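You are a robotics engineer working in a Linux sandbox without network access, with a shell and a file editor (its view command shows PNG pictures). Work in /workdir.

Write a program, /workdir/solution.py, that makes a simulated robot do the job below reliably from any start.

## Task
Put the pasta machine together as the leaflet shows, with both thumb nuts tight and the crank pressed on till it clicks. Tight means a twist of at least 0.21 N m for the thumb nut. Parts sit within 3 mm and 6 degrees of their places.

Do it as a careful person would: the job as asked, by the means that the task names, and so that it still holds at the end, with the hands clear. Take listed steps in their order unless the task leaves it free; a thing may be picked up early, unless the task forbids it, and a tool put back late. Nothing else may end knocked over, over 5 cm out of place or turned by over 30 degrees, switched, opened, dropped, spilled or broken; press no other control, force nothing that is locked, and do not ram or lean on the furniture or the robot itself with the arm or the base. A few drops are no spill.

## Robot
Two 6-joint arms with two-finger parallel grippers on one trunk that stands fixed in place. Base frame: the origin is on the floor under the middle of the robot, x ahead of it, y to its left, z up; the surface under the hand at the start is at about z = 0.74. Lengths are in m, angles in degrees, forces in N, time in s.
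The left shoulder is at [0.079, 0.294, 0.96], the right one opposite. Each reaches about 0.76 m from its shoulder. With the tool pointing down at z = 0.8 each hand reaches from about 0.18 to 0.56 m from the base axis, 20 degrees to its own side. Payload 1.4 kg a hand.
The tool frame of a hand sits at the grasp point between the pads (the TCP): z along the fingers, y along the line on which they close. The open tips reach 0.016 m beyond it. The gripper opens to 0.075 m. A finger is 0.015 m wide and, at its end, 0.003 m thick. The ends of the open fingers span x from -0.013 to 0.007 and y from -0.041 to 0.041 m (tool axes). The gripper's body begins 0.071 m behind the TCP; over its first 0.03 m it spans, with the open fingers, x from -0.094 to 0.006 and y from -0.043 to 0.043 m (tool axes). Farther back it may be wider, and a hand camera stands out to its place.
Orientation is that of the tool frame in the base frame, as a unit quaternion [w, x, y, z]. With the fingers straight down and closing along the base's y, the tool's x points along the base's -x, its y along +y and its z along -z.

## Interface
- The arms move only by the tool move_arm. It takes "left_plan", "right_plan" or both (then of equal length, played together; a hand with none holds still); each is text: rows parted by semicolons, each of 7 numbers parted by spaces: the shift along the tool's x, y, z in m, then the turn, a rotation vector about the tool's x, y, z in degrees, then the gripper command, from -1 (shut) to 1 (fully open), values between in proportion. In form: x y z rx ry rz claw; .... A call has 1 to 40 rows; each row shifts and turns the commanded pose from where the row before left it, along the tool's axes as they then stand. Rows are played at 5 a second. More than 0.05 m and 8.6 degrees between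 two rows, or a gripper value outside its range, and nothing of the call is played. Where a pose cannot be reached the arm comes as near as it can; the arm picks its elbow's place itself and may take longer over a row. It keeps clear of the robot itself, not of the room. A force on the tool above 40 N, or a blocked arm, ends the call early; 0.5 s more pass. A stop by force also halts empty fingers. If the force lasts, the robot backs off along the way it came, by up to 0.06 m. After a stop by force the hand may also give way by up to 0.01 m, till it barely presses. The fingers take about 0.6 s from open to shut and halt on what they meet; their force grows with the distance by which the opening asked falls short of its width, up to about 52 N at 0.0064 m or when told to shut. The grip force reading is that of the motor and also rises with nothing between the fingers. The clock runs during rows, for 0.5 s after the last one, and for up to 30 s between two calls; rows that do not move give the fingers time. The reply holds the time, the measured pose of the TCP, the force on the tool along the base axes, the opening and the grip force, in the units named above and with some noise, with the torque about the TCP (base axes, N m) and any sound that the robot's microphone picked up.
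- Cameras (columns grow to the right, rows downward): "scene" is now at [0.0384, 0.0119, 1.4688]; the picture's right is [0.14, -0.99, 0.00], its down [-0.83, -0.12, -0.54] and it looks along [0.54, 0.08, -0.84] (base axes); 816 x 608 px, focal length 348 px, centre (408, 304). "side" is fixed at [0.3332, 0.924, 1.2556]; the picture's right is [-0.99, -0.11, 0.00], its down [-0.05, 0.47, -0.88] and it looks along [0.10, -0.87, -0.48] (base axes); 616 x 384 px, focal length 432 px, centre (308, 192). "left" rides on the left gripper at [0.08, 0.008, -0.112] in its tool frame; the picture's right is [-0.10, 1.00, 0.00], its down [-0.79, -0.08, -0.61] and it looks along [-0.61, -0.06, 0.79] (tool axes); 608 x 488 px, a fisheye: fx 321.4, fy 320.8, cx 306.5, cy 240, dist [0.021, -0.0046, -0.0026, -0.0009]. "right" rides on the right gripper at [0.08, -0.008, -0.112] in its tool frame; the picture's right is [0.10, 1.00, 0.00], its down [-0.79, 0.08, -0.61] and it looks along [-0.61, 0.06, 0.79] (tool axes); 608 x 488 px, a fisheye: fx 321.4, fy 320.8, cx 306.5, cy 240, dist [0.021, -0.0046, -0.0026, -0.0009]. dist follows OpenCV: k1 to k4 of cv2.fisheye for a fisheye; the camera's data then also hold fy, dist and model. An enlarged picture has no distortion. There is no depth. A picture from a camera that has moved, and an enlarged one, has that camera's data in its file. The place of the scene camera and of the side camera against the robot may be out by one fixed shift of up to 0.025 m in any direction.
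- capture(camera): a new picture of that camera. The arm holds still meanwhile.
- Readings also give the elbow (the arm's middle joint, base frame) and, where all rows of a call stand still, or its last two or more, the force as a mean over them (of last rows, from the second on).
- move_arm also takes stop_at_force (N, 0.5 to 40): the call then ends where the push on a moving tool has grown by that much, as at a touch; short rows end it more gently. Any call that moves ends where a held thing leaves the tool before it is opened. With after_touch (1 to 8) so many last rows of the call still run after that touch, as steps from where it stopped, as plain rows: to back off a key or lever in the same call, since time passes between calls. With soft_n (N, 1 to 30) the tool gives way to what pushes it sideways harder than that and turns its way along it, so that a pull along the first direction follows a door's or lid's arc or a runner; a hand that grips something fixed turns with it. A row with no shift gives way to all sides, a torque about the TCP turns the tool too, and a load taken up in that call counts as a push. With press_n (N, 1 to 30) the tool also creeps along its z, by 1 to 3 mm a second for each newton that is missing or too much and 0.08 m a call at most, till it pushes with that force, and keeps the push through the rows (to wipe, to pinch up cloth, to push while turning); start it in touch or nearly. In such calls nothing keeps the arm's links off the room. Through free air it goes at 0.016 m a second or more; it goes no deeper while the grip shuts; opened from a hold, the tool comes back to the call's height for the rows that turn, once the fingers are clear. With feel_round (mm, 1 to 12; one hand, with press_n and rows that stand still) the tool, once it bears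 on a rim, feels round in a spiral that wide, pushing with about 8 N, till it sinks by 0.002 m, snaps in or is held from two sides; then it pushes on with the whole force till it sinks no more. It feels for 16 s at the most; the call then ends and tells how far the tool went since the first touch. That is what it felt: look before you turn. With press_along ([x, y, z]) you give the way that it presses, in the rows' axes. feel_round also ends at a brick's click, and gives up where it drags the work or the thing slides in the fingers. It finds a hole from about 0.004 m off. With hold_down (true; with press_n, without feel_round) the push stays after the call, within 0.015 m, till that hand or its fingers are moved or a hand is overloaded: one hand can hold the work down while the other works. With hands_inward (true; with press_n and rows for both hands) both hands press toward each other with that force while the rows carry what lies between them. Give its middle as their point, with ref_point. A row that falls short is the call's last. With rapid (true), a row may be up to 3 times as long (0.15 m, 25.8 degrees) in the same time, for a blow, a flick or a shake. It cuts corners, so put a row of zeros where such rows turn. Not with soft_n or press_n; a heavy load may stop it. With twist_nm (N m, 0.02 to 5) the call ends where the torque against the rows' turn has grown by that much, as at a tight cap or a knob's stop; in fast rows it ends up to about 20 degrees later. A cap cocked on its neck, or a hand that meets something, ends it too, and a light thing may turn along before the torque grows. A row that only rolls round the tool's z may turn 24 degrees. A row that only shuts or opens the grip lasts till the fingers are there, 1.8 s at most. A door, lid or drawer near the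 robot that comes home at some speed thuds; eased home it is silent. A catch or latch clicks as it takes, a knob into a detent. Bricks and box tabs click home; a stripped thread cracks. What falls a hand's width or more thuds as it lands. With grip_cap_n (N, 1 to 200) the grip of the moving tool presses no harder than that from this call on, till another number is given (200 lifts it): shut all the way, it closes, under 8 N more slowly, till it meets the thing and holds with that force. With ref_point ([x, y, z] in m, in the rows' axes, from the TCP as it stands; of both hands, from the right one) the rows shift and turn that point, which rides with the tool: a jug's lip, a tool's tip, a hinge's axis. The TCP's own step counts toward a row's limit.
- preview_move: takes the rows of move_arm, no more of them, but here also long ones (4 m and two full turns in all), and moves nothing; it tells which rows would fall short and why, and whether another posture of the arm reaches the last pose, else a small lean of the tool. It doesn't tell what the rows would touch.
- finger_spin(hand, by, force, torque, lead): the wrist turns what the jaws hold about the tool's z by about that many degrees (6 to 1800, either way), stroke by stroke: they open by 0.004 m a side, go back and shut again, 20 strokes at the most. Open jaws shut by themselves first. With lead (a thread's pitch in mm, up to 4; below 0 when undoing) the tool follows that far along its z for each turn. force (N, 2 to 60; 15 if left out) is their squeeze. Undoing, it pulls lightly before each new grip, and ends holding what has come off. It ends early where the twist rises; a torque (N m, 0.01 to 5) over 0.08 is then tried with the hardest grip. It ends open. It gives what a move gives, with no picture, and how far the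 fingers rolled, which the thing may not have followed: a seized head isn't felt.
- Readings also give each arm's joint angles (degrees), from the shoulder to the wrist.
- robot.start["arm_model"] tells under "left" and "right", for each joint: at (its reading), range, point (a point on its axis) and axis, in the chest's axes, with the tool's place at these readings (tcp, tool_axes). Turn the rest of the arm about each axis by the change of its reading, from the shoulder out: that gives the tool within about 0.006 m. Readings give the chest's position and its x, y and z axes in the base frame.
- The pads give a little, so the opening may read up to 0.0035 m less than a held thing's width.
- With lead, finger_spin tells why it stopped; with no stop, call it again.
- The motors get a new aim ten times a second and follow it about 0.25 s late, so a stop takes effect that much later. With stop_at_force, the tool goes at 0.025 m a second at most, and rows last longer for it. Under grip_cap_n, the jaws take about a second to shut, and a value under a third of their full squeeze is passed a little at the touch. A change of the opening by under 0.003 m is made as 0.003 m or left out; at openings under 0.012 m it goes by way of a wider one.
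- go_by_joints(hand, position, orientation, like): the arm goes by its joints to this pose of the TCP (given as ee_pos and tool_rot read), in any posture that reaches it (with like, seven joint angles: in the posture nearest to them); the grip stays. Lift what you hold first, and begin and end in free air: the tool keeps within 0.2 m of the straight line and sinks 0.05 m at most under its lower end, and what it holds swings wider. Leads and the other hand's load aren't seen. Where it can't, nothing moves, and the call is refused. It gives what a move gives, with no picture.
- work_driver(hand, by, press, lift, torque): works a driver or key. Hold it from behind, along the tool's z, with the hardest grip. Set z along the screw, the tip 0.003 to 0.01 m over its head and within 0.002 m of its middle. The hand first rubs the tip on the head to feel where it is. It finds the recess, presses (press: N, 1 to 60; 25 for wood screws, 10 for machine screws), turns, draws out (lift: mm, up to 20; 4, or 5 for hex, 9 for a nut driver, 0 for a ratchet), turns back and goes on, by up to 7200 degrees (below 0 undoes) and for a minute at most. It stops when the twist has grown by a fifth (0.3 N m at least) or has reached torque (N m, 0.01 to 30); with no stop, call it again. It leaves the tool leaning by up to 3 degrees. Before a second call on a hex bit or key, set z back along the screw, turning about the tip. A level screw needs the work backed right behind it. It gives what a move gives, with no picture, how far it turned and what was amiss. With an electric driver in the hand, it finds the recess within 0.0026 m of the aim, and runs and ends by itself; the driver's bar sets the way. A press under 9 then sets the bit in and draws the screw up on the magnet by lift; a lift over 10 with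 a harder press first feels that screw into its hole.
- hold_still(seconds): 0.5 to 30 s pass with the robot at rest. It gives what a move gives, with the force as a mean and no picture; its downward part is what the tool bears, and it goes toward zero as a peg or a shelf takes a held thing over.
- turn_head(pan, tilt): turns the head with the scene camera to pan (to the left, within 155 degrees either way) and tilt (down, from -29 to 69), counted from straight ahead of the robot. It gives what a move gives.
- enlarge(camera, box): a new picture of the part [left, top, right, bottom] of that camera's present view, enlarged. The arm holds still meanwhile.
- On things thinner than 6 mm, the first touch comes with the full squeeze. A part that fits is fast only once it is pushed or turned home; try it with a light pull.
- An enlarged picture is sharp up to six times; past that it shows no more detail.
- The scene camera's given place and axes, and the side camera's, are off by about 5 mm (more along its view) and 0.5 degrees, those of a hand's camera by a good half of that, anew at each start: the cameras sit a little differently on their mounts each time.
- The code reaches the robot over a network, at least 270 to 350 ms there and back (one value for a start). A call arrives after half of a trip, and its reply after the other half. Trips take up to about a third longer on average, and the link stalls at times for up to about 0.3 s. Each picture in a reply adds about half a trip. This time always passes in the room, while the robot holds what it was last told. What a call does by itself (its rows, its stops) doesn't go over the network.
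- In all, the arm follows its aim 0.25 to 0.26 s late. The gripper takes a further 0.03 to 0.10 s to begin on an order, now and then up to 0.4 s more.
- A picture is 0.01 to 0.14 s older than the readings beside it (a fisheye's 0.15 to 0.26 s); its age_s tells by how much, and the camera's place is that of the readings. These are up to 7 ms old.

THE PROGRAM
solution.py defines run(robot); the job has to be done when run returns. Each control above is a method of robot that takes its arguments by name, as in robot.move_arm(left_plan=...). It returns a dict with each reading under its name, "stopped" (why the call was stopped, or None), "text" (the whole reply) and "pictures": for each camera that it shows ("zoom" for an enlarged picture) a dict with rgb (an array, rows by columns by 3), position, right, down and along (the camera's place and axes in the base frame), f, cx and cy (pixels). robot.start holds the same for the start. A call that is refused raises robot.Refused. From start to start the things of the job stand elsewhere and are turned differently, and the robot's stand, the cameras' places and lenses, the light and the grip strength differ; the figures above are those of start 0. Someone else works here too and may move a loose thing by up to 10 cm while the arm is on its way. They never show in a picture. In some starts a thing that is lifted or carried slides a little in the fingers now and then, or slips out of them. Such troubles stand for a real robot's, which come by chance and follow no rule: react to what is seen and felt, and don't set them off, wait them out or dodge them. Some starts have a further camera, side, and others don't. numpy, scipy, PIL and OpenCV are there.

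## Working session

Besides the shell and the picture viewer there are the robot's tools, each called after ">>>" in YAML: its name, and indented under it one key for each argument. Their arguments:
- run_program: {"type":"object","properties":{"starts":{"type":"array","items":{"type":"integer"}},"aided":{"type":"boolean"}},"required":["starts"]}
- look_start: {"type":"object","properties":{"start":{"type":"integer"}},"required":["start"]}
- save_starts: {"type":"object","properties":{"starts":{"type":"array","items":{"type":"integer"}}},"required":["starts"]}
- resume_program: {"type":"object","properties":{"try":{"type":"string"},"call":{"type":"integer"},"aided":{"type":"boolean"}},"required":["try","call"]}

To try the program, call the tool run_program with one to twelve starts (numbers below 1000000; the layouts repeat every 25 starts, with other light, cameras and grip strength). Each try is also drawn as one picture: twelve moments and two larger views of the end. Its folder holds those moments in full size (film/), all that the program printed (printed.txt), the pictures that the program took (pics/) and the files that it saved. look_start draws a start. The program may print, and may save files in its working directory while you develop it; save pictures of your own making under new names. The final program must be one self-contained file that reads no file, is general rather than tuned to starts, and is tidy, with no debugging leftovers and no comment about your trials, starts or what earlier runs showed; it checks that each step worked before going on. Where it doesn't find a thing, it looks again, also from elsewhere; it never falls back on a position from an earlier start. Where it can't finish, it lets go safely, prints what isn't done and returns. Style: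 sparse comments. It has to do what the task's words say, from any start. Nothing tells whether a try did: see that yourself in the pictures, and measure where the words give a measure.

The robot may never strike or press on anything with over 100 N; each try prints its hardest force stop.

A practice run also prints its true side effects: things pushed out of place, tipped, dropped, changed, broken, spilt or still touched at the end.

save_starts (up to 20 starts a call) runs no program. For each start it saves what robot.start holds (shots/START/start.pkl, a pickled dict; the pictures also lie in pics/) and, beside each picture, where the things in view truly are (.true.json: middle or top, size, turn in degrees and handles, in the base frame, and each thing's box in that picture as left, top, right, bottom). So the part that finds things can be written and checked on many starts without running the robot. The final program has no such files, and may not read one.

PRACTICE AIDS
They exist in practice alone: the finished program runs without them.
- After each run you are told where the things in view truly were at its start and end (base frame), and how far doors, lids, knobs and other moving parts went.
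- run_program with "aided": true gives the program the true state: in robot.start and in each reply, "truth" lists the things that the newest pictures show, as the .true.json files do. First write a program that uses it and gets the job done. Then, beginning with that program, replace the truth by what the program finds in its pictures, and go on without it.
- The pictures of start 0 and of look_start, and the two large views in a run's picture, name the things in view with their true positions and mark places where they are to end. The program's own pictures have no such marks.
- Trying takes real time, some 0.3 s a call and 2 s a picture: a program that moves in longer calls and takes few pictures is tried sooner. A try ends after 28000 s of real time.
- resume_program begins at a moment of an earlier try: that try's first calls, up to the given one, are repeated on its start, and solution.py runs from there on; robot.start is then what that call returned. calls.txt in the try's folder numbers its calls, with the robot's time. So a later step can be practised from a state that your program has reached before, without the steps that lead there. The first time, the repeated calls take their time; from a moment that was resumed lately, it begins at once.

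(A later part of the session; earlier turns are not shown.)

View /workdir/runs/003_start0/pics/006_zoom.png

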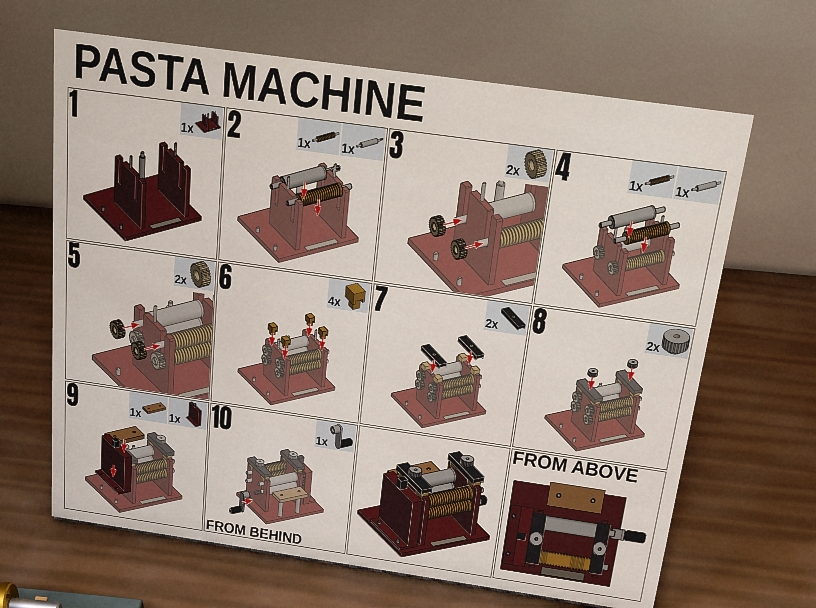

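View /workdir/runs/003_start0/pics/011_zoom.png

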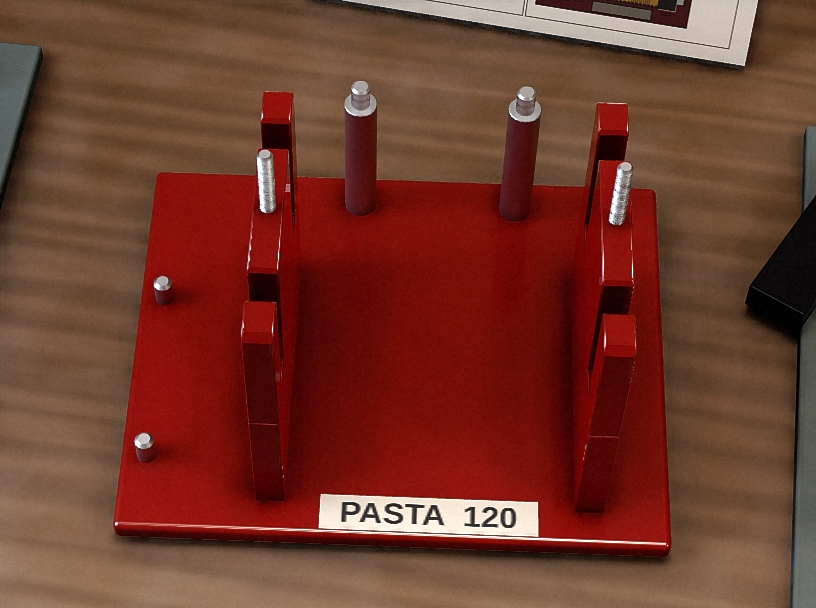

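View /workdir/runs/003_start0/pics/012_zoom.png

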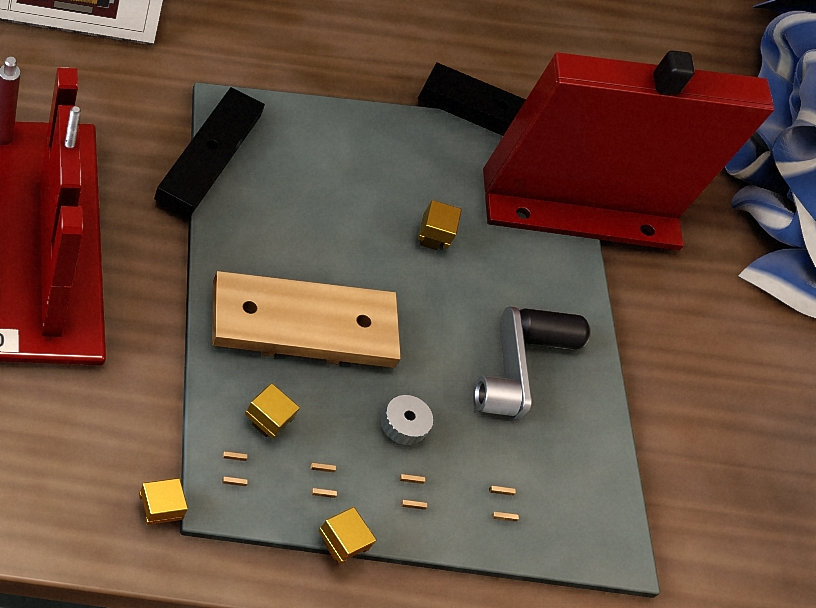

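View /workdir/runs/003_start0/pics/007_zoom.png

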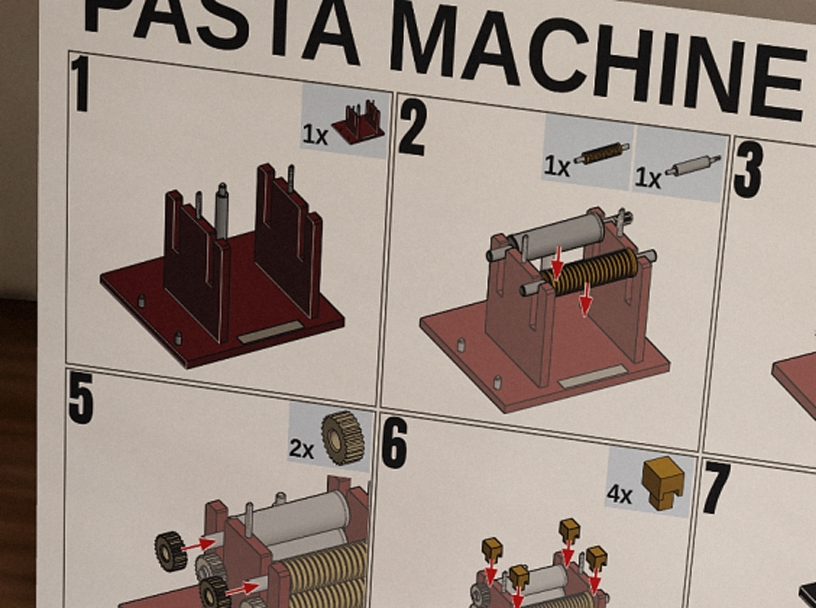

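View /workdir/runs/003_start0/pics/008_zoom.png

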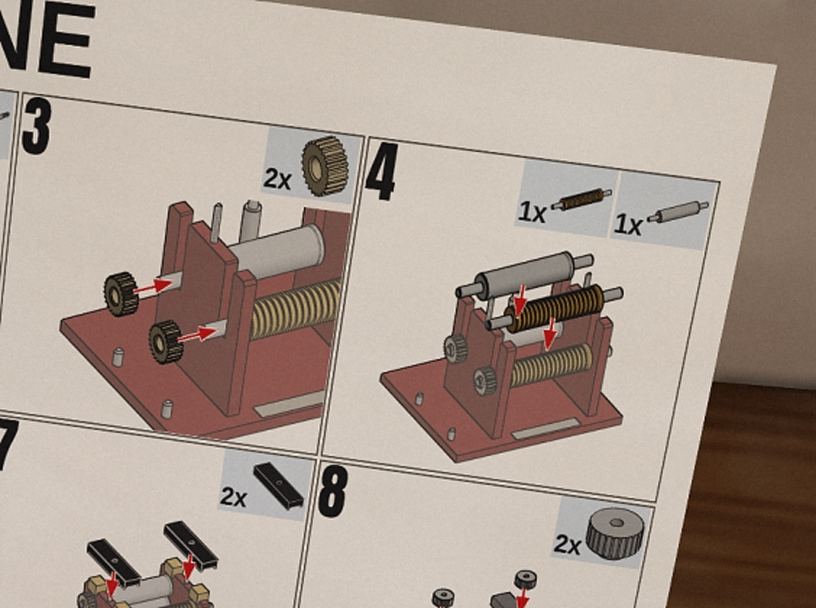

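View /workdir/runs/003_start0/pics/009_zoom.png

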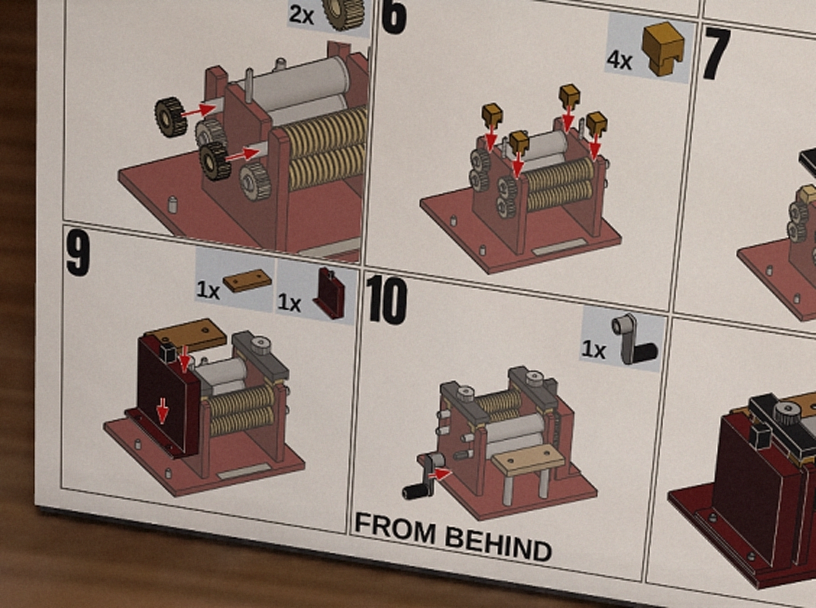

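View /workdir/runs/003_start0/pics/010_zoom.png

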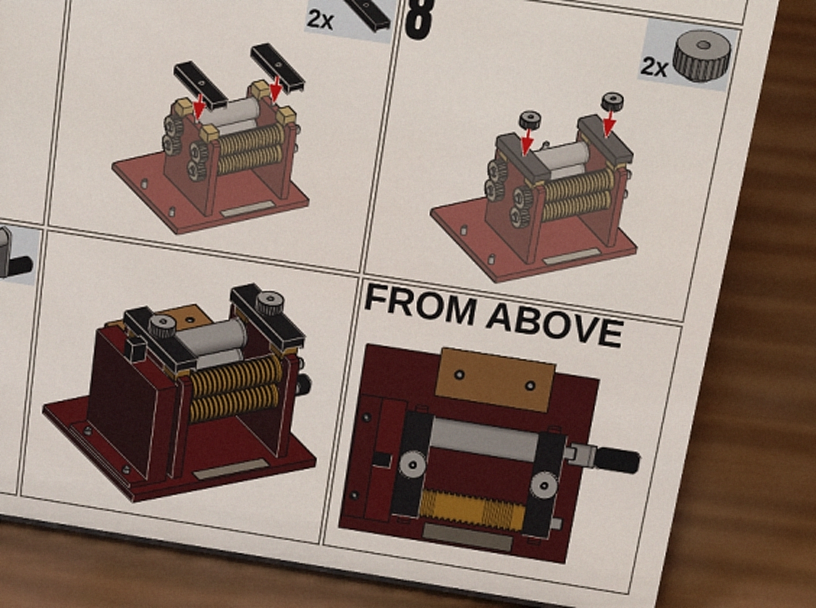

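View /workdir/runs/003_start0/film.png

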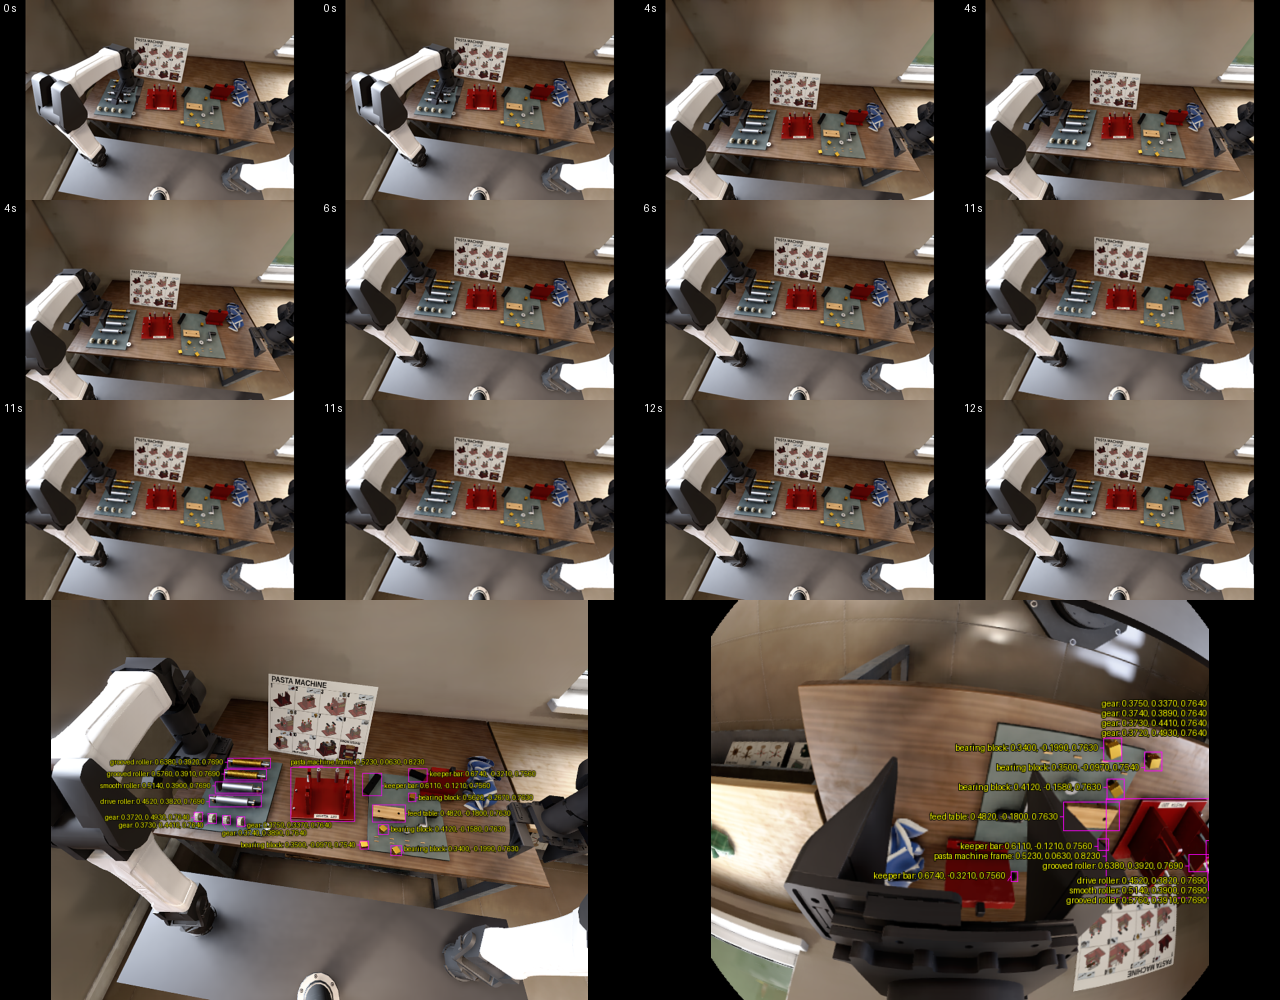

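```bash
cd /workdir; python3 - <<'EOF'
import json,glob,pickle
for i in range(25):
    seen={}
    for c in ['scene','left','right','side']:
        try: t=json.load(open(f'shots/{i}/pics/000_{c}.true.json'))
        except: continue
        for th in t['things']:
            seen[(th['name'],tuple(th['centre']))]=th
    s=pickle.load(open(f'shots/{i}/start.pkl','rb'))
    print('---',i, list(s['pictures']), s['pictures']['scene']['position'], s['pictures']['scene']['f'], s['head pan, tilt'], s['chest position'], s['left_ee_pos'], s['right_ee_pos'])
    print('   '+'; '.join(f"{k[0].replace('pasta machine ','').replace('bearing ','')[:7]} {th['centre'][0]:.2f},{th['centre'][1]:.2f},{th['centre'][2]:.3f} y{th['yaw']:.0f}"+(f" t{th['tilt']}" if th['tilt'] not in (0,90) else '') for k,th in seen.items() if k[0] not in('smooth roller',)))
EOF
```

```text
--- 0 ['scene', 'right', 'left', 'side'] [0.0384 0.0119 1.4688] 348.4 [8.0, 57.2] [-0.0001, 0.0002, 0.9599] [0.3384, 0.2073, 0.9867] [0.2795, -0.4376, 0.984]
   frame 0.52,0.06,0.823 y-84; drive r 0.45,0.38,0.769 y1; grooved 0.58,0.39,0.769 y1; grooved 0.64,0.39,0.769 y1; gear 0.37,0.49,0.764 y1; gear 0.37,0.44,0.764 y1; gear 0.37,0.39,0.764 y1; gear 0.38,0.34,0.764 y1; block 0.56,-0.27,0.763 y-104; block 0.41,-0.16,0.763 y140; block 0.34,-0.20,0.763 y123; block 0.35,-0.10,0.754 y16; keeper  0.61,-0.12,0.756 y-117; keeper  0.67,-0.32,0.756 y156; feed ta 0.48,-0.18,0.763 y-90
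--- 1 ['scene', 'right', 'left', 'side'] [0.0318 0.0203 1.4643] 335.0 [14.6, 60.3] [0.0001, 0.0002, 0.96] [0.3254, 0.2689, 0.9866] [0.3045, -0.3835, 0.9826]
   frame 0.47,0.19,0.823 y-36; drive r 0.35,0.50,0.769 y0; grooved 0.48,0.50,0.769 y0; grooved 0.54,0.50,0.769 y0; gear 0.28,0.61,0.764 y0; gear 0.28,0.56,0.764 y0; gear 0.28,0.50,0.764 y0; gear 0.28,0.45,0.764 y0; block 0.28,-0.14,0.763 y6; block 0.33,-0.14,0.763 y-58; block 0.25,-0.26,0.763 y51; block 0.47,-0.07,0.763 y129; keeper  0.57,-0.03,0.756 y124; keeper  0.50,-0.11,0.756 y-90; feed ta 0.38,-0.08,0.763 y-90
--- 2 ['scene', 'right', 'left', 'side'] [0.0318 0.0261 1.4659] 327.7 [18.5, 59.3] [-0.0001, 0.0001, 0.9601] [0.2728, 0.2844, 1.0192] [0.2729, -0.0088, 0.9868]
   frame 0.46,0.24,0.823 y33; drive r 0.44,0.53,0.769 y2; grooved 0.56,0.54,0.769 y2; grooved 0.62,0.54,0.769 y2; gear 0.35,0.64,0.764 y2; gear 0.36,0.59,0.764 y2; gear 0.36,0.54,0.764 y2; gear 0.36,0.48,0.764 y2; block 0.29,0.05,0.754 y42; block 0.37,-0.06,0.763 y-47; block 0.31,-0.00,0.763 y-162; block 0.31,-0.13,0.763 y160; keeper  0.56,-0.01,0.756 y-92; keeper  0.61,-0.10,0.756 y-60; feed ta 0.44,-0.06,0.763 y-92
--- 3 ['scene', 'right', 'left', 'side'] [0.0259 0.0259 1.461 ] 304.1 [19.8, 62.8] [0.0001, -0.0001, 0.96] [0.2862, 0.2729, 1.0292] [0.272, 0.0122, 0.9859]
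   frame 0.42,0.18,0.823 y171; drive r 0.36,0.49,0.769 y6; grooved 0.48,0.51,0.769 y6; grooved 0.55,0.52,0.769 y6; gear 0.27,0.60,0.764 y6; gear 0.28,0.55,0.764 y6; gear 0.28,0.49,0.764 y6; gear 0.29,0.44,0.764 y6; block 0.28,-0.01,0.763 y-48; block 0.42,-0.13,0.763 y-135; block 0.28,-0.15,0.763 y13; block 0.21,-0.12,0.751 y80; keeper  0.53,-0.04,0.756 y117; keeper  0.51,-0.10,0.756 y-90; feed ta 0.36,-0.03,0.759 y-117 t10
--- 4 ['scene', 'right', 'left', 'side'] [0.0126 0.0598 1.4673] 423.4 [45.6, 58.3] [-0.0, -0.0001, 0.9599] [0.2625, 0.3791, 0.9861] [0.2718, 0.0314, 0.9852]
   frame 0.38,0.43,0.823 y-112; drive r 0.06,0.59,0.769 y45; grooved 0.14,0.68,0.769 y45; grooved 0.18,0.73,0.769 y45; gear -0.08,0.61,0.764 y45; gear -0.04,0.58,0.764 y45; gear -0.01,0.54,0.764 y45; gear 0.03,0.50,0.764 y45; block 0.45,0.16,0.763 y173; block 0.41,0.10,0.763 y-118; block 0.63,0.26,0.763 y-99; block 0.40,0.20,0.763 y-13; keeper  0.53,0.32,0.756 y-45; keeper  0.58,0.28,0.756 y-45; feed ta 0.47,0.21,0.763 y-45
--- 5 ['scene', 'right', 'left', 'side'] [0.0283 0.0184 1.4611] 343.1 [13.9, 62.7] [0.0001, -0.0001, 0.9601] [0.2979, 0.1515, 0.9866] [0.2757, -0.4432, 0.984]
   frame 0.52,0.06,0.823 y-150; drive r 0.46,0.40,0.769 y8; grooved 0.58,0.42,0.769 y8; grooved 0.65,0.43,0.769 y8; gear 0.37,0.49,0.764 y8; gear 0.38,0.44,0.764 y8; gear 0.39,0.39,0.764 y8; gear 0.39,0.34,0.764 y8; block 0.37,-0.16,0.763 y80; block 0.40,-0.09,0.750 y102; block 0.62,-0.11,0.750 y85; block 0.45,-0.24,0.763 y-48; keeper  0.64,-0.18,0.756 y-95; keeper  0.63,-0.24,0.756 y-95; feed ta 0.51,-0.20,0.763 y-95
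--- 6 ['scene', 'right', 'left', 'side'] [0.0337 0.0103 1.4643] 347.9 [7.4, 60.3] [-0.0, -0.0001, 0.9601] [0.2896, 0.17, 0.9865] [0.3116, -0.1248, 0.9865]
   frame 0.43,0.09,0.823 y-86; drive r 0.36,0.39,0.769 y-1; grooved 0.48,0.40,0.769 y-1; grooved 0.55,0.39,0.769 y-1; gear 0.29,0.51,0.764 y-1; gear 0.28,0.45,0.764 y-1; gear 0.28,0.40,0.764 y-1; gear 0.28,0.35,0.764 y-1; block 0.49,-0.10,0.754 y172; block 0.34,-0.23,0.763 y60; block 0.44,-0.07,0.751 y-3; block 0.26,-0.36,0.763 y143; keeper  0.57,-0.10,0.754 y152 t8; keeper  0.53,-0.19,0.756 y85; feed ta 0.36,-0.14,0.760 y-137 t10
--- 7 ['scene', 'right', 'left', 'side'] [ 0.0348 -0.0072  1.4651] 310.9 [-5.1, 59.8] [0.0001, 0.0, 0.9599] [0.2687, 0.0563, 0.9866] [0.2187, -0.5059, 1.0101]
   frame 0.43,-0.08,0.823 y-165; drive r 0.41,0.24,0.769 y2; grooved 0.53,0.25,0.769 y2; grooved 0.59,0.25,0.769 y2; gear 0.33,0.35,0.764 y2; gear 0.33,0.30,0.764 y2; gear 0.33,0.24,0.764 y2; gear 0.33,0.19,0.764 y2; block 0.63,-0.25,0.754 y85; block 0.37,-0.34,0.763 y164; block 0.49,-0.24,0.754 y38; block 0.53,-0.48,0.763 y167; keeper  0.55,-0.29,0.756 y-5; keeper  0.57,-0.39,0.756 y-90; feed ta 0.45,-0.37,0.763 y-77
--- 8 ['scene', 'right', 'left', 'side'] [3.9900e-02 1.4000e-03 1.4696e+00] 356.3 [1.0, 56.7] [0.0001, 0.0, 0.96] [0.3062, 0.1217, 0.9886] [0.2523, -0.4734, 0.985]
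   frame 0.51,0.00,0.823 y-5; drive r 0.42,0.34,0.769 y2; grooved 0.55,0.35,0.769 y2; grooved 0.61,0.36,0.769 y2; gear 0.34,0.45,0.764 y2; gear 0.34,0.40,0.764 y2; gear 0.35,0.35,0.764 y2; gear 0.35,0.30,0.764 y2; block 0.39,-0.27,0.763 y-85; block 0.33,-0.29,0.763 y-55; block 0.33,-0.22,0.763 y-10; block 0.32,-0.42,0.763 y-85; keeper  0.52,-0.19,0.756 y37; keeper  0.56,-0.27,0.756 y-88; feed ta 0.44,-0.24,0.763 y-88
--- 9 ['scene', 'right', 'left', 'side'] [0.0268 0.0307 1.4632] 329.6 [22.8, 61.2] [0.0001, -0.0002, 0.9598] [0.175, 0.5353, 1.0131] [0.3095, -0.3688, 0.9829]
   frame 0.43,0.23,0.823 y-64; drive r 0.41,0.55,0.769 y8; grooved 0.53,0.58,0.769 y8; grooved 0.59,0.59,0.769 y8; gear 0.31,0.65,0.764 y8; gear 0.32,0.60,0.764 y8; gear 0.33,0.55,0.764 y8; gear 0.34,0.50,0.764 y8; block 0.39,0.03,0.763 y23; block 0.33,0.00,0.763 y5; block 0.56,0.06,0.750 y-106; block 0.39,-0.07,0.763 y69; keeper  0.58,-0.01,0.756 y-93; keeper  0.63,-0.06,0.756 y95; feed ta 0.47,0.00,0.760 y75 t10
--- 10 ['scene', 'right', 'left', 'side'] [ 0.0388 -0.0091  1.4689] 403.4 [-6.1, 57.2] [-0.0001, 0.0001, 0.9599] [0.3212, 0.1041, 0.988] [0.2883, -0.1671, 1.0166]
   frame 0.52,-0.04,0.823 y8; drive r 0.40,0.23,0.769 y0; grooved 0.53,0.24,0.769 y0; grooved 0.59,0.24,0.769 y0; gear 0.32,0.34,0.764 y0; gear 0.33,0.29,0.764 y0; gear 0.33,0.24,0.764 y0; gear 0.33,0.19,0.764 y0; block 0.30,-0.42,0.763 y123; block 0.35,-0.35,0.763 y156; block 0.37,-0.40,0.763 y-24; block 0.43,-0.39,0.763 y8; keeper  0.56,-0.31,0.756 y-106; keeper  0.55,-0.36,0.756 y-92; feed ta 0.43,-0.28,0.759 y89 t10
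--- 11 ['scene', 'right', 'left', 'side'] [0.0369 0.0023 1.4667] 349.3 [1.6, 58.7] [-0.0, -0.0002, 0.96] [0.3043, 0.1434, 0.9869] [0.3063, -0.1405, 0.9883]
   frame 0.55,0.01,0.823 y-120; drive r 0.46,0.33,0.769 y0; grooved 0.58,0.34,0.769 y0; grooved 0.64,0.34,0.769 y0; gear 0.38,0.44,0.764 y0; gear 0.38,0.39,0.764 y0; gear 0.38,0.34,0.764 y0; gear 0.38,0.29,0.764 y0; block 0.31,-0.24,0.750 y68; block 0.49,-0.18,0.763 y82; block 0.31,-0.28,0.750 y180; block 0.40,-0.41,0.763 y16; keeper  0.63,-0.19,0.756 y-98; keeper  0.67,-0.26,0.756 y-79; feed ta 0.50,-0.26,0.762 y38 t17
--- 12 ['scene', 'right', 'left', 'side'] [0.0346 0.017  1.4661] 394.5 [11.9, 59.1] [-0.0002, -0.0, 0.96] [0.3383, 0.2067, 0.9863] [0.2665, -0.0553, 0.9865]
   frame 0.50,0.15,0.823 y165; drive r 0.40,0.43,0.769 y2; grooved 0.53,0.44,0.769 y2; grooved 0.59,0.44,0.769 y2; gear 0.32,0.54,0.764 y2; gear 0.32,0.49,0.764 y2; gear 0.33,0.43,0.764 y2; gear 0.33,0.38,0.764 y2; block 0.52,-0.23,0.763 y-88; block 0.32,-0.04,0.754 y96; block 0.36,-0.20,0.763 y-153; block 0.33,-0.31,0.763 y100; keeper  0.48,-0.10,0.756 y-4; keeper  0.59,-0.19,0.756 y169; feed ta 0.32,-0.13,0.759 y5 t4
--- 13 ['scene', 'right', 'left', 'side'] [ 0.0311 -0.003   1.4617] 358.7 [-2.3, 62.3] [0.0001, -0.0002, 0.9601] [0.3153, 0.1083, 0.9869] [0.3056, -0.1344, 0.9865]
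   frame 0.34,-0.01,0.823 y24; drive r 0.33,0.35,0.769 y3; grooved 0.45,0.36,0.769 y3; grooved 0.51,0.36,0.769 y3; gear 0.24,0.46,0.764 y3; gear 0.25,0.41,0.764 y3; gear 0.25,0.35,0.764 y3; gear 0.25,0.30,0.764 y3; block 0.41,-0.38,0.763 y115; block 0.17,-0.34,0.750 y175; block 0.24,-0.29,0.763 y-91; block 0.32,-0.31,0.763 y-36; keeper  0.50,-0.17,0.753 y-90 t13; keeper  0.47,-0.30,0.756 y72; feed ta 0.33,-0.22,0.763 y-126
--- 14 ['scene', 'right', 'left', 'side'] [ 0.0309 -0.0099  1.4619] 333.9 [-7.4, 62.1] [-0.0001, 0.0001, 0.9601] [0.2722, 0.0292, 0.9867] [0.2832, -0.1775, 1.0137]
   frame 0.41,-0.12,0.823 y0; drive r 0.33,0.24,0.769 y0; grooved 0.45,0.24,0.769 y0; grooved 0.51,0.24,0.769 y0; gear 0.25,0.35,0.764 y0; gear 0.25,0.30,0.764 y0; gear 0.25,0.24,0.764 y0; gear 0.25,0.19,0.764 y0; block 0.21,-0.23,0.750 y-71; block 0.31,-0.24,0.754 y72; block 0.40,-0.41,0.763 y123; block 0.41,-0.35,0.763 y-97; keeper  0.48,-0.30,0.756 y94; keeper  0.53,-0.40,0.755 y-111 t9; feed ta 0.26,-0.36,0.758 y145 t3
--- 15 ['scene', 'right', 'left', 'side'] [ 0.0258 -0.0365  1.4645] 405.7 [-27.0, 60.2] [-0.0, -0.0001, 0.9601] [0.2711, -0.0251, 0.9872] [0.2554, -0.3, 0.986]
   frame 0.48,-0.23,0.823 y-176; drive r 0.38,0.09,0.769 y1; grooved 0.51,0.10,0.769 y1; grooved 0.57,0.10,0.769 y1; gear 0.30,0.20,0.764 y1; gear 0.30,0.15,0.764 y1; gear 0.31,0.10,0.764 y1; gear 0.31,0.05,0.764 y1; block 0.29,-0.40,0.754 y-62; block 0.39,-0.40,0.754 y-103; block 0.30,-0.53,0.763 y-62; block 0.24,-0.65,0.763 y-119; keeper  0.56,-0.40,0.751 y99 t21; keeper  0.50,-0.56,0.756 y-105; feed ta 0.46,-0.48,0.759 y7 t4
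--- 16 ['scene', 'right', 'left', 'side'] [0.0363 0.0189 1.4681] 391.3 [12.9, 57.7] [0.0002, -0.0001, 0.96] [0.2579, 0.2121, 1.0342] [0.2979, -0.3997, 0.9832]
   frame 0.41,0.19,0.823 y43; drive r 0.38,0.49,0.769 y-3; grooved 0.50,0.49,0.769 y-3; grooved 0.56,0.49,0.769 y-3; gear 0.30,0.61,0.764 y-3; gear 0.30,0.56,0.764 y-3; gear 0.30,0.50,0.764 y-3; gear 0.30,0.45,0.764 y-3; block 0.28,0.02,0.751 y3; block 0.42,0.00,0.754 y-24; block 0.44,-0.14,0.763 y-89; block 0.46,-0.26,0.763 y17; keeper  0.51,-0.03,0.756 y-112; keeper  0.55,-0.14,0.756 y65; feed ta 0.38,-0.08,0.763 y-90
--- 17 ['scene', 'right', 'left', 'side'] [0.0399 0.0043 1.4697] 398.1 [2.8, 56.7] [-0.0002, -0.0001, 0.9601] [0.3051, 0.1407, 0.9865] [0.2498, -0.1134, 1.032]
   frame 0.55,0.04,0.823 y3; drive r 0.39,0.34,0.769 y0; grooved 0.52,0.35,0.769 y0; grooved 0.58,0.35,0.769 y0; gear 0.32,0.45,0.764 y0; gear 0.32,0.40,0.764 y0; gear 0.32,0.35,0.764 y0; gear 0.32,0.30,0.764 y0; block 0.37,-0.34,0.763 y35; block 0.30,-0.28,0.763 y166; block 0.48,-0.32,0.763 y145; block 0.30,-0.15,0.754 y-97; keeper  0.56,-0.20,0.756 y-121; keeper  0.57,-0.30,0.756 y-39; feed ta 0.42,-0.19,0.755 y83 t9
--- 18 ['scene', 'right', 'left', 'side'] [0.0356 0.0116 1.4662] 382.3 [8.1, 59.0] [-0.0001, -0.0001, 0.9598] [0.3165, 0.2357, 1.0216] [0.2652, -0.0687, 1.0245]
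   frame 0.53,0.16,0.823 y179; drive r 0.42,0.43,0.769 y5; grooved 0.54,0.45,0.769 y5; grooved 0.61,0.46,0.769 y5; gear 0.33,0.54,0.764 y5; gear 0.34,0.49,0.764 y5; gear 0.34,0.43,0.764 y5; gear 0.35,0.38,0.764 y5; block 0.35,-0.07,0.763 y16; block 0.38,-0.21,0.763 y-159; block 0.44,-0.05,0.754 y-126; block 0.25,-0.32,0.750 y171; keeper  0.55,-0.05,0.755 y-114 t14; keeper  0.59,-0.21,0.756 y80; feed ta 0.40,-0.14,0.761 y176 t14
--- 19 ['scene', 'right', 'left', 'side'] [0.0263 0.0242 1.4608] 324.0 [18.5, 62.9] [0.0, -0.0001, 0.96] [0.2327, 0.4945, 0.986] [0.2866, -0.4277, 0.9833]
   frame 0.56,0.14,0.823 y174; drive r 0.51,0.43,0.769 y2; grooved 0.64,0.45,0.769 y2; grooved 0.70,0.45,0.769 y2; gear 0.43,0.54,0.764 y2; gear 0.43,0.49,0.764 y2; gear 0.43,0.44,0.764 y2; gear 0.43,0.39,0.764 y2; block 0.44,-0.19,0.763 y-39; block 0.46,-0.04,0.754 y147; block 0.52,-0.10,0.763 y-21; block 0.47,-0.29,0.763 y11; keeper  0.70,-0.08,0.754 y-149 t8; keeper  0.68,-0.20,0.756 y-90; feed ta 0.55,-0.19,0.762 y154 t9
--- 20 ['scene', 'right', 'left', 'side'] [0.0311 0.0103 1.462 ] 385.6 [7.6, 62.0] [-0.0002, -0.0001, 0.96] [0.2912, 0.166, 0.987] [0.311, -0.1239, 0.9865]
   frame 0.45,0.08,0.823 y89; drive r 0.38,0.38,0.769 y4; grooved 0.51,0.40,0.769 y4; grooved 0.57,0.40,0.769 y4; gear 0.30,0.49,0.764 y4; gear 0.30,0.44,0.764 y4; gear 0.30,0.39,0.764 y4; gear 0.31,0.33,0.764 y4; block 0.49,-0.36,0.763 y-26; block 0.29,-0.10,0.754 y-133; block 0.35,-0.14,0.763 y103; block 0.26,-0.28,0.763 y159; keeper  0.43,-0.11,0.756 y125; keeper  0.54,-0.24,0.756 y-119; feed ta 0.37,-0.23,0.760 y21 t7
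--- 21 ['scene', 'right', 'left', 'side'] [ 0.0317 -0.0193  1.464 ] 386.6 [-13.9, 60.6] [0.0, 0.0001, 0.96] [0.2731, 0.0007, 0.9879] [0.2771, -0.281, 0.9863]
   frame 0.44,-0.12,0.823 y80; drive r 0.37,0.20,0.769 y2; grooved 0.50,0.21,0.769 y2; grooved 0.56,0.21,0.769 y2; gear 0.29,0.30,0.764 y2; gear 0.29,0.25,0.764 y2; gear 0.29,0.20,0.764 y2; gear 0.30,0.15,0.764 y2; block 0.29,-0.52,0.763 y-168; block 0.33,-0.29,0.754 y49; block 0.46,-0.29,0.754 y138; block 0.44,-0.51,0.763 y142; keeper  0.53,-0.37,0.756 y113; keeper  0.49,-0.45,0.756 y-89; feed ta 0.25,-0.34,0.754 y-99 t8
--- 22 ['scene', 'right', 'left', 'side'] [0.0252 0.0149 1.4582] 304.2 [11.9, 65.0] [0.0002, 0.0, 0.9601] [0.3075, 0.2981, 1.0204] [0.2694, -0.0419, 1.0072]
   frame 0.32,0.12,0.823 y-82; drive r 0.31,0.45,0.769 y6; grooved 0.43,0.47,0.769 y6; grooved 0.49,0.48,0.769 y6; gear 0.22,0.55,0.764 y6; gear 0.22,0.50,0.764 y6; gear 0.23,0.45,0.764 y6; gear 0.23,0.40,0.764 y6; block 0.25,-0.18,0.763 y-153; block 0.48,-0.21,0.763 y72; block 0.46,-0.03,0.750 y43; block 0.30,-0.10,0.763 y10; keeper  0.52,-0.06,0.756 y-163 t9; keeper  0.46,-0.17,0.756 y-92; feed ta 0.34,-0.13,0.763 y-92
--- 23 ['scene', 'right', 'left', 'side'] [ 0.0315 -0.0016  1.4618] 394.6 [-1.2, 62.2] [-0.0001, -0.0001, 0.96] [0.2652, 0.0623, 0.9871] [0.2996, -0.1458, 0.9867]
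   frame 0.36,0.01,0.823 y2; drive r 0.36,0.28,0.769 y0; grooved 0.48,0.28,0.769 y0; grooved 0.54,0.28,0.769 y0; gear 0.28,0.39,0.764 y0; gear 0.28,0.34,0.764 y0; gear 0.28,0.29,0.764 y0; gear 0.28,0.23,0.764 y0; block 0.21,-0.37,0.751 y-87; block 0.24,-0.27,0.763 y154; block 0.33,-0.20,0.754 y91; block 0.33,-0.38,0.763 y-164; keeper  0.53,-0.28,0.756 y-76; keeper  0.50,-0.33,0.756 y-86; feed ta 0.38,-0.34,0.762 y-87 t7
--- 24 ['scene', 'right', 'left', 'side'] [0.0458 0.0163 1.4777] 372.8 [10.1, 51.6] [-0.0, -0.0, 0.9601] [0.2981, 0.1474, 0.9893] [0.2779, -0.4383, 1.0067]
   frame 0.49,0.08,0.823 y-86; drive r 0.47,0.39,0.769 y0; grooved 0.59,0.40,0.769 y0; grooved 0.65,0.40,0.769 y0; gear 0.39,0.50,0.764 y0; gear 0.39,0.45,0.764 y0; gear 0.39,0.40,0.764 y0; gear 0.39,0.35,0.764 y0; block 0.45,-0.18,0.763 y111; block 0.51,-0.17,0.763 y45; block 0.42,-0.23,0.763 y55; block 0.34,-0.19,0.763 y109; keeper  0.60,-0.14,0.756 y-90; keeper  0.59,-0.09,0.747 y91; feed ta 0.60,-0.22,0.755 y-18
```

```bash
cd /workdir; cat > tmp/ortho.py <<'EOF'
import numpy as np, cv2, pickle
def ortho(p, x0=0.1,x1=0.85,y0=-0.75,y1=0.75,res=0.0025,z=0.76):
    xs=np.arange(x1,x0,-res); ys=np.arange(y1,y0,-res)
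    X,Y=np.meshgrid(xs,ys,indexing='ij')
    P=np.stack([X,Y,np.full_like(X,z)],-1)-p['position']
    d=P@p['along']
    u=p['f']*(P@p['right'])/d+p['cx']; v=p['f']*(P@p['down'])/d+p['cy']
    return cv2.remap(p['rgb'],u.astype('f4'),v.astype('f4'),cv2.INTER_CUBIC)
if __name__=='__main__':
    ims=[]
    for i in range(7,25):
        s=pickle.load(open(f'shots/{i}/start.pkl','rb'))
        im=ortho(s['pictures']['scene'],x0=0.13,x1=0.80,res=0.0027).copy()
        cv2.putText(im,str(i),(5,20),0,0.7,(255,255,0),2)
        ims.append(im)
    M=np.vstack([np.hstack(ims[r*3:r*3+3]) for r in range(6)])
    cv2.imwrite('tmp/m.png',M[...,::-1])
EOF
python3 tmp/ortho.py
```

```text
(no output)
```

View /workdir/tmp/m.png

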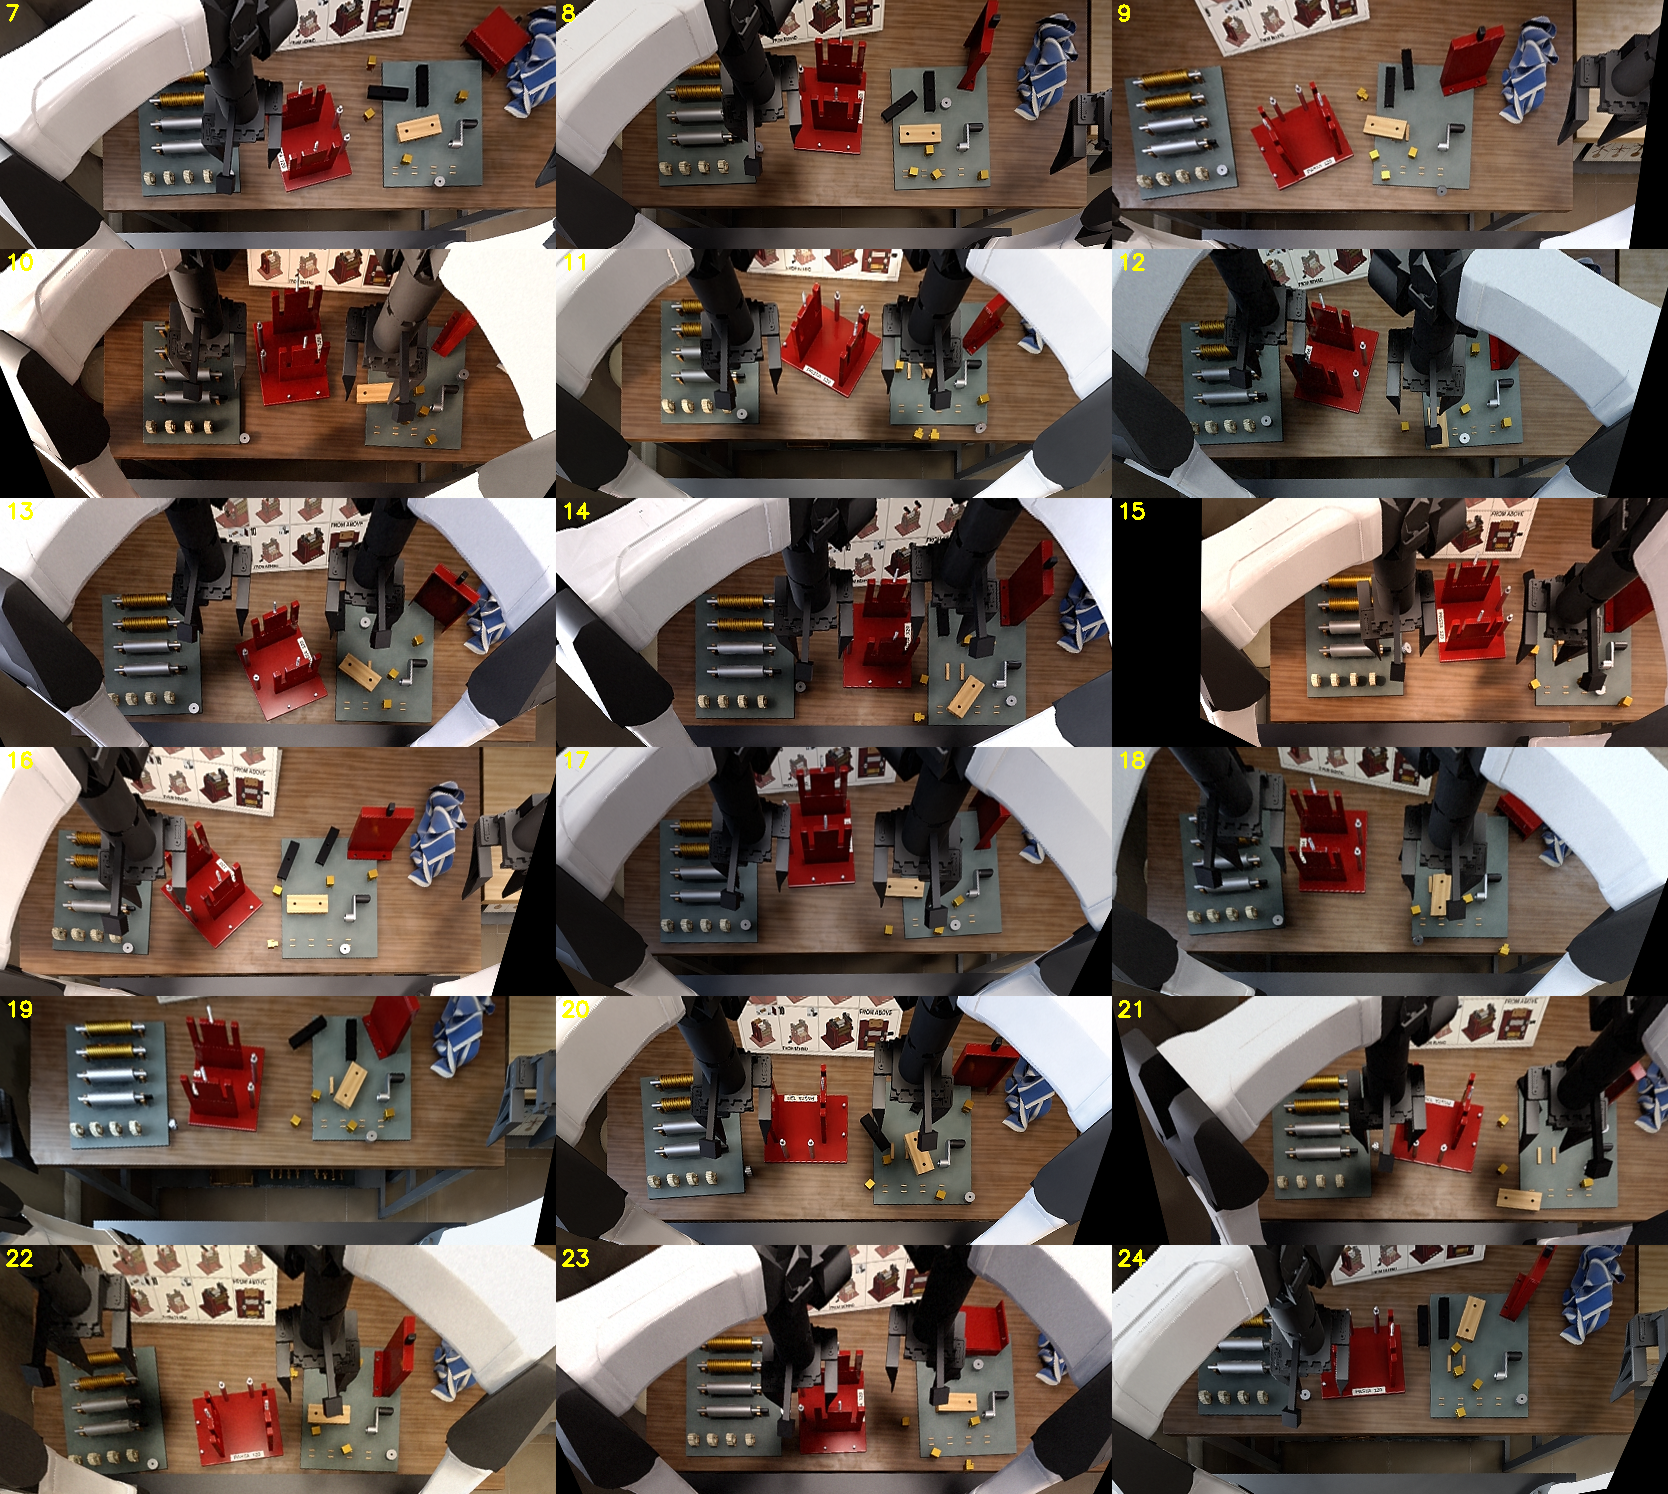

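```bash
cd /workdir; mkdir -p dev data; cat > dev/base0.py <<'EOF'
import numpy as np, pickle, cv2, time
from scipy.spatial.transform import Rotation as Rot
np.set_printoptions(precision=4, suppress=True, linewidth=170)
def rv(v): return cv2.Rodrigues(np.asarray(v,float))[0]
def logR(R): return Rot.from_matrix(R).as_rotvec()
def T(R=np.eye(3),p=(0,0,0)):
    M=np.eye(4); M[:3,:3]=R; M[:3,3]=p; return M
def inv(M): return T(M[:3,:3].T,-M[:3,:3].T@M[:3,3])
def Rz(d): return rv([0,0,np.radians(d)])
def Ry(d): return rv([0,np.radians(d),0])
def Rx(d): return rv([np.radians(d),0,0])
DOWN=np.diag([-1.,1,-1])
def pose(r,h):
    q=r[h+'_tool_rot']; return T(Rot.from_quat([q[1],q[2],q[3],q[0]]).as_matrix(),r[h+'_ee_pos'])
J=[0,1,3,4,5,6]
class Kin:
    def __init__(s,m,chest=(0,0,0.96)):
        s.q0=np.radians(np.array(m['at'])[J]); s.rng=np.radians(np.array(m['range'])[J])
        s.pt=np.array(m['point'])[J]+chest; a=np.array(m['axis'])[J]; s.ax=a/np.linalg.norm(a,axis=1)[:,None]
        u,_,vt=np.linalg.svd(np.array(m['tool_axes']).T)
        s.M=T(u@vt,np.array(m['tcp'])+chest)
    def fk(s,q,jac=False):
        A=np.eye(4); W=[];P=[]
        for i in range(6):
            W.append(A[:3,:3]@s.ax[i]); P.append(A[:3,:3]@s.pt[i]+A[:3,3])
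            R=rv(s.ax[i]*(q[i]-s.q0[i])); A=A@T(R,s.pt[i]-R@s.pt[i])
        A=A@s.M
        if not jac: return A
        W=np.array(W);P=np.array(P)
        return A,np.vstack([np.cross(W,A[:3,3]-P).T,W.T])
    def ik(s,G,q):
        q=np.array(q,float)
        for _ in range(60):
            A,Jm=s.fk(q,True); e=np.r_[G[:3,3]-A[:3,3],logR(G[:3,:3]@A[:3,:3].T)]
            if np.abs(e).max()<1e-5: break
            w=np.array([1,1,1,.2,.2,.2]); Jw=Jm*w[:,None]
            d=np.linalg.solve(Jw.T@Jw+1e-5*np.eye(6),Jw.T@(e*w)); d*=min(1,.3/np.abs(d).max())
            q=np.clip(q+d,s.rng[:,0],s.rng[:,1])
        return q,np.linalg.norm(e[:3]),np.degrees(np.linalg.norm(e[3:]))
def joints(r,h): return np.radians(np.array(r[h+'_joint angles'])[J])
def rows(A,B,g,step=0.03,ang=7,n=None):
    D=inv(A)@B; w=logR(D[:3,:3])
    n=n or max(1,int(np.ceil(max(np.linalg.norm(D[:3,3])/step,np.degrees(np.linalg.norm(w))/ang))))
    out=[];P=np.eye(4)
    for i in range(1,n+1):
        Q=T(rv(w*i/n),D[:3,3]*i/n); d=inv(P)@Q; P=Q
        out.append(list(d[:3,3])+list(np.degrees(logR(d[:3,:3])))+[g])
    return out
def txt(R): return '; '.join(' '.join(f'{x:.6f}' for x in r) for r in R)
EOF
cat > solution.py <<'EOF'
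import sys,os; sys.path.insert(0,'/workdir/dev')
from base0 import *
def run(robot):
    print(os.getcwd())
    r=robot.start; h='left'; K=Kin(r['arm_model'][h])
    def show(tag,r):
        P=pose(r,h); F=K.fk(joints(r,h))
        print(tag,'t',r['time'],P[:3,3],np.degrees(logR(P[:3,:3]@DOWN.T)).round(2),'fk',((F[:3,3]-P[:3,3])*1e3).round(1),r[h+'_joint angles'],r[h+'_ft_force'],r['stopped'])
    show('start',r)
    for i in range(3):
        r=robot.move_arm(left_plan='0 0 0 0 0 0 1'); show('zero',r)
    r=robot.move_arm(left_plan=txt([[-0.01,0.02,0.015,0,0,0,1]]*5)); show('big',r)
    print(r['text'])
    for i in range(2):
        r=robot.move_arm(left_plan='0 0 0 0 0 0 1'); show('zero',r)
    r=robot.hold_still(seconds=2); show('hold',r)
    for ax in range(3):
        for sg in (1,-1):
            for i in range(8):
                d=[0]*6+[1]; d[ax]=sg*0.001
                r=robot.move_arm(left_plan=txt([d])); show(f'ax{ax} {sg}',r)
    for ax in (3,4,5):
        for sg in (1,-1):
            for i in range(4):
                d=[0]*6+[1]; d[ax]=sg*0.5
                r=robot.move_arm(left_plan=txt([d])); show(f'ax{ax} {sg}',r)
    print(robot.preview_move(left_plan='-0.3 0 0 0 0 0 1')['text'])
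EOF
```

```text
(no output)
```

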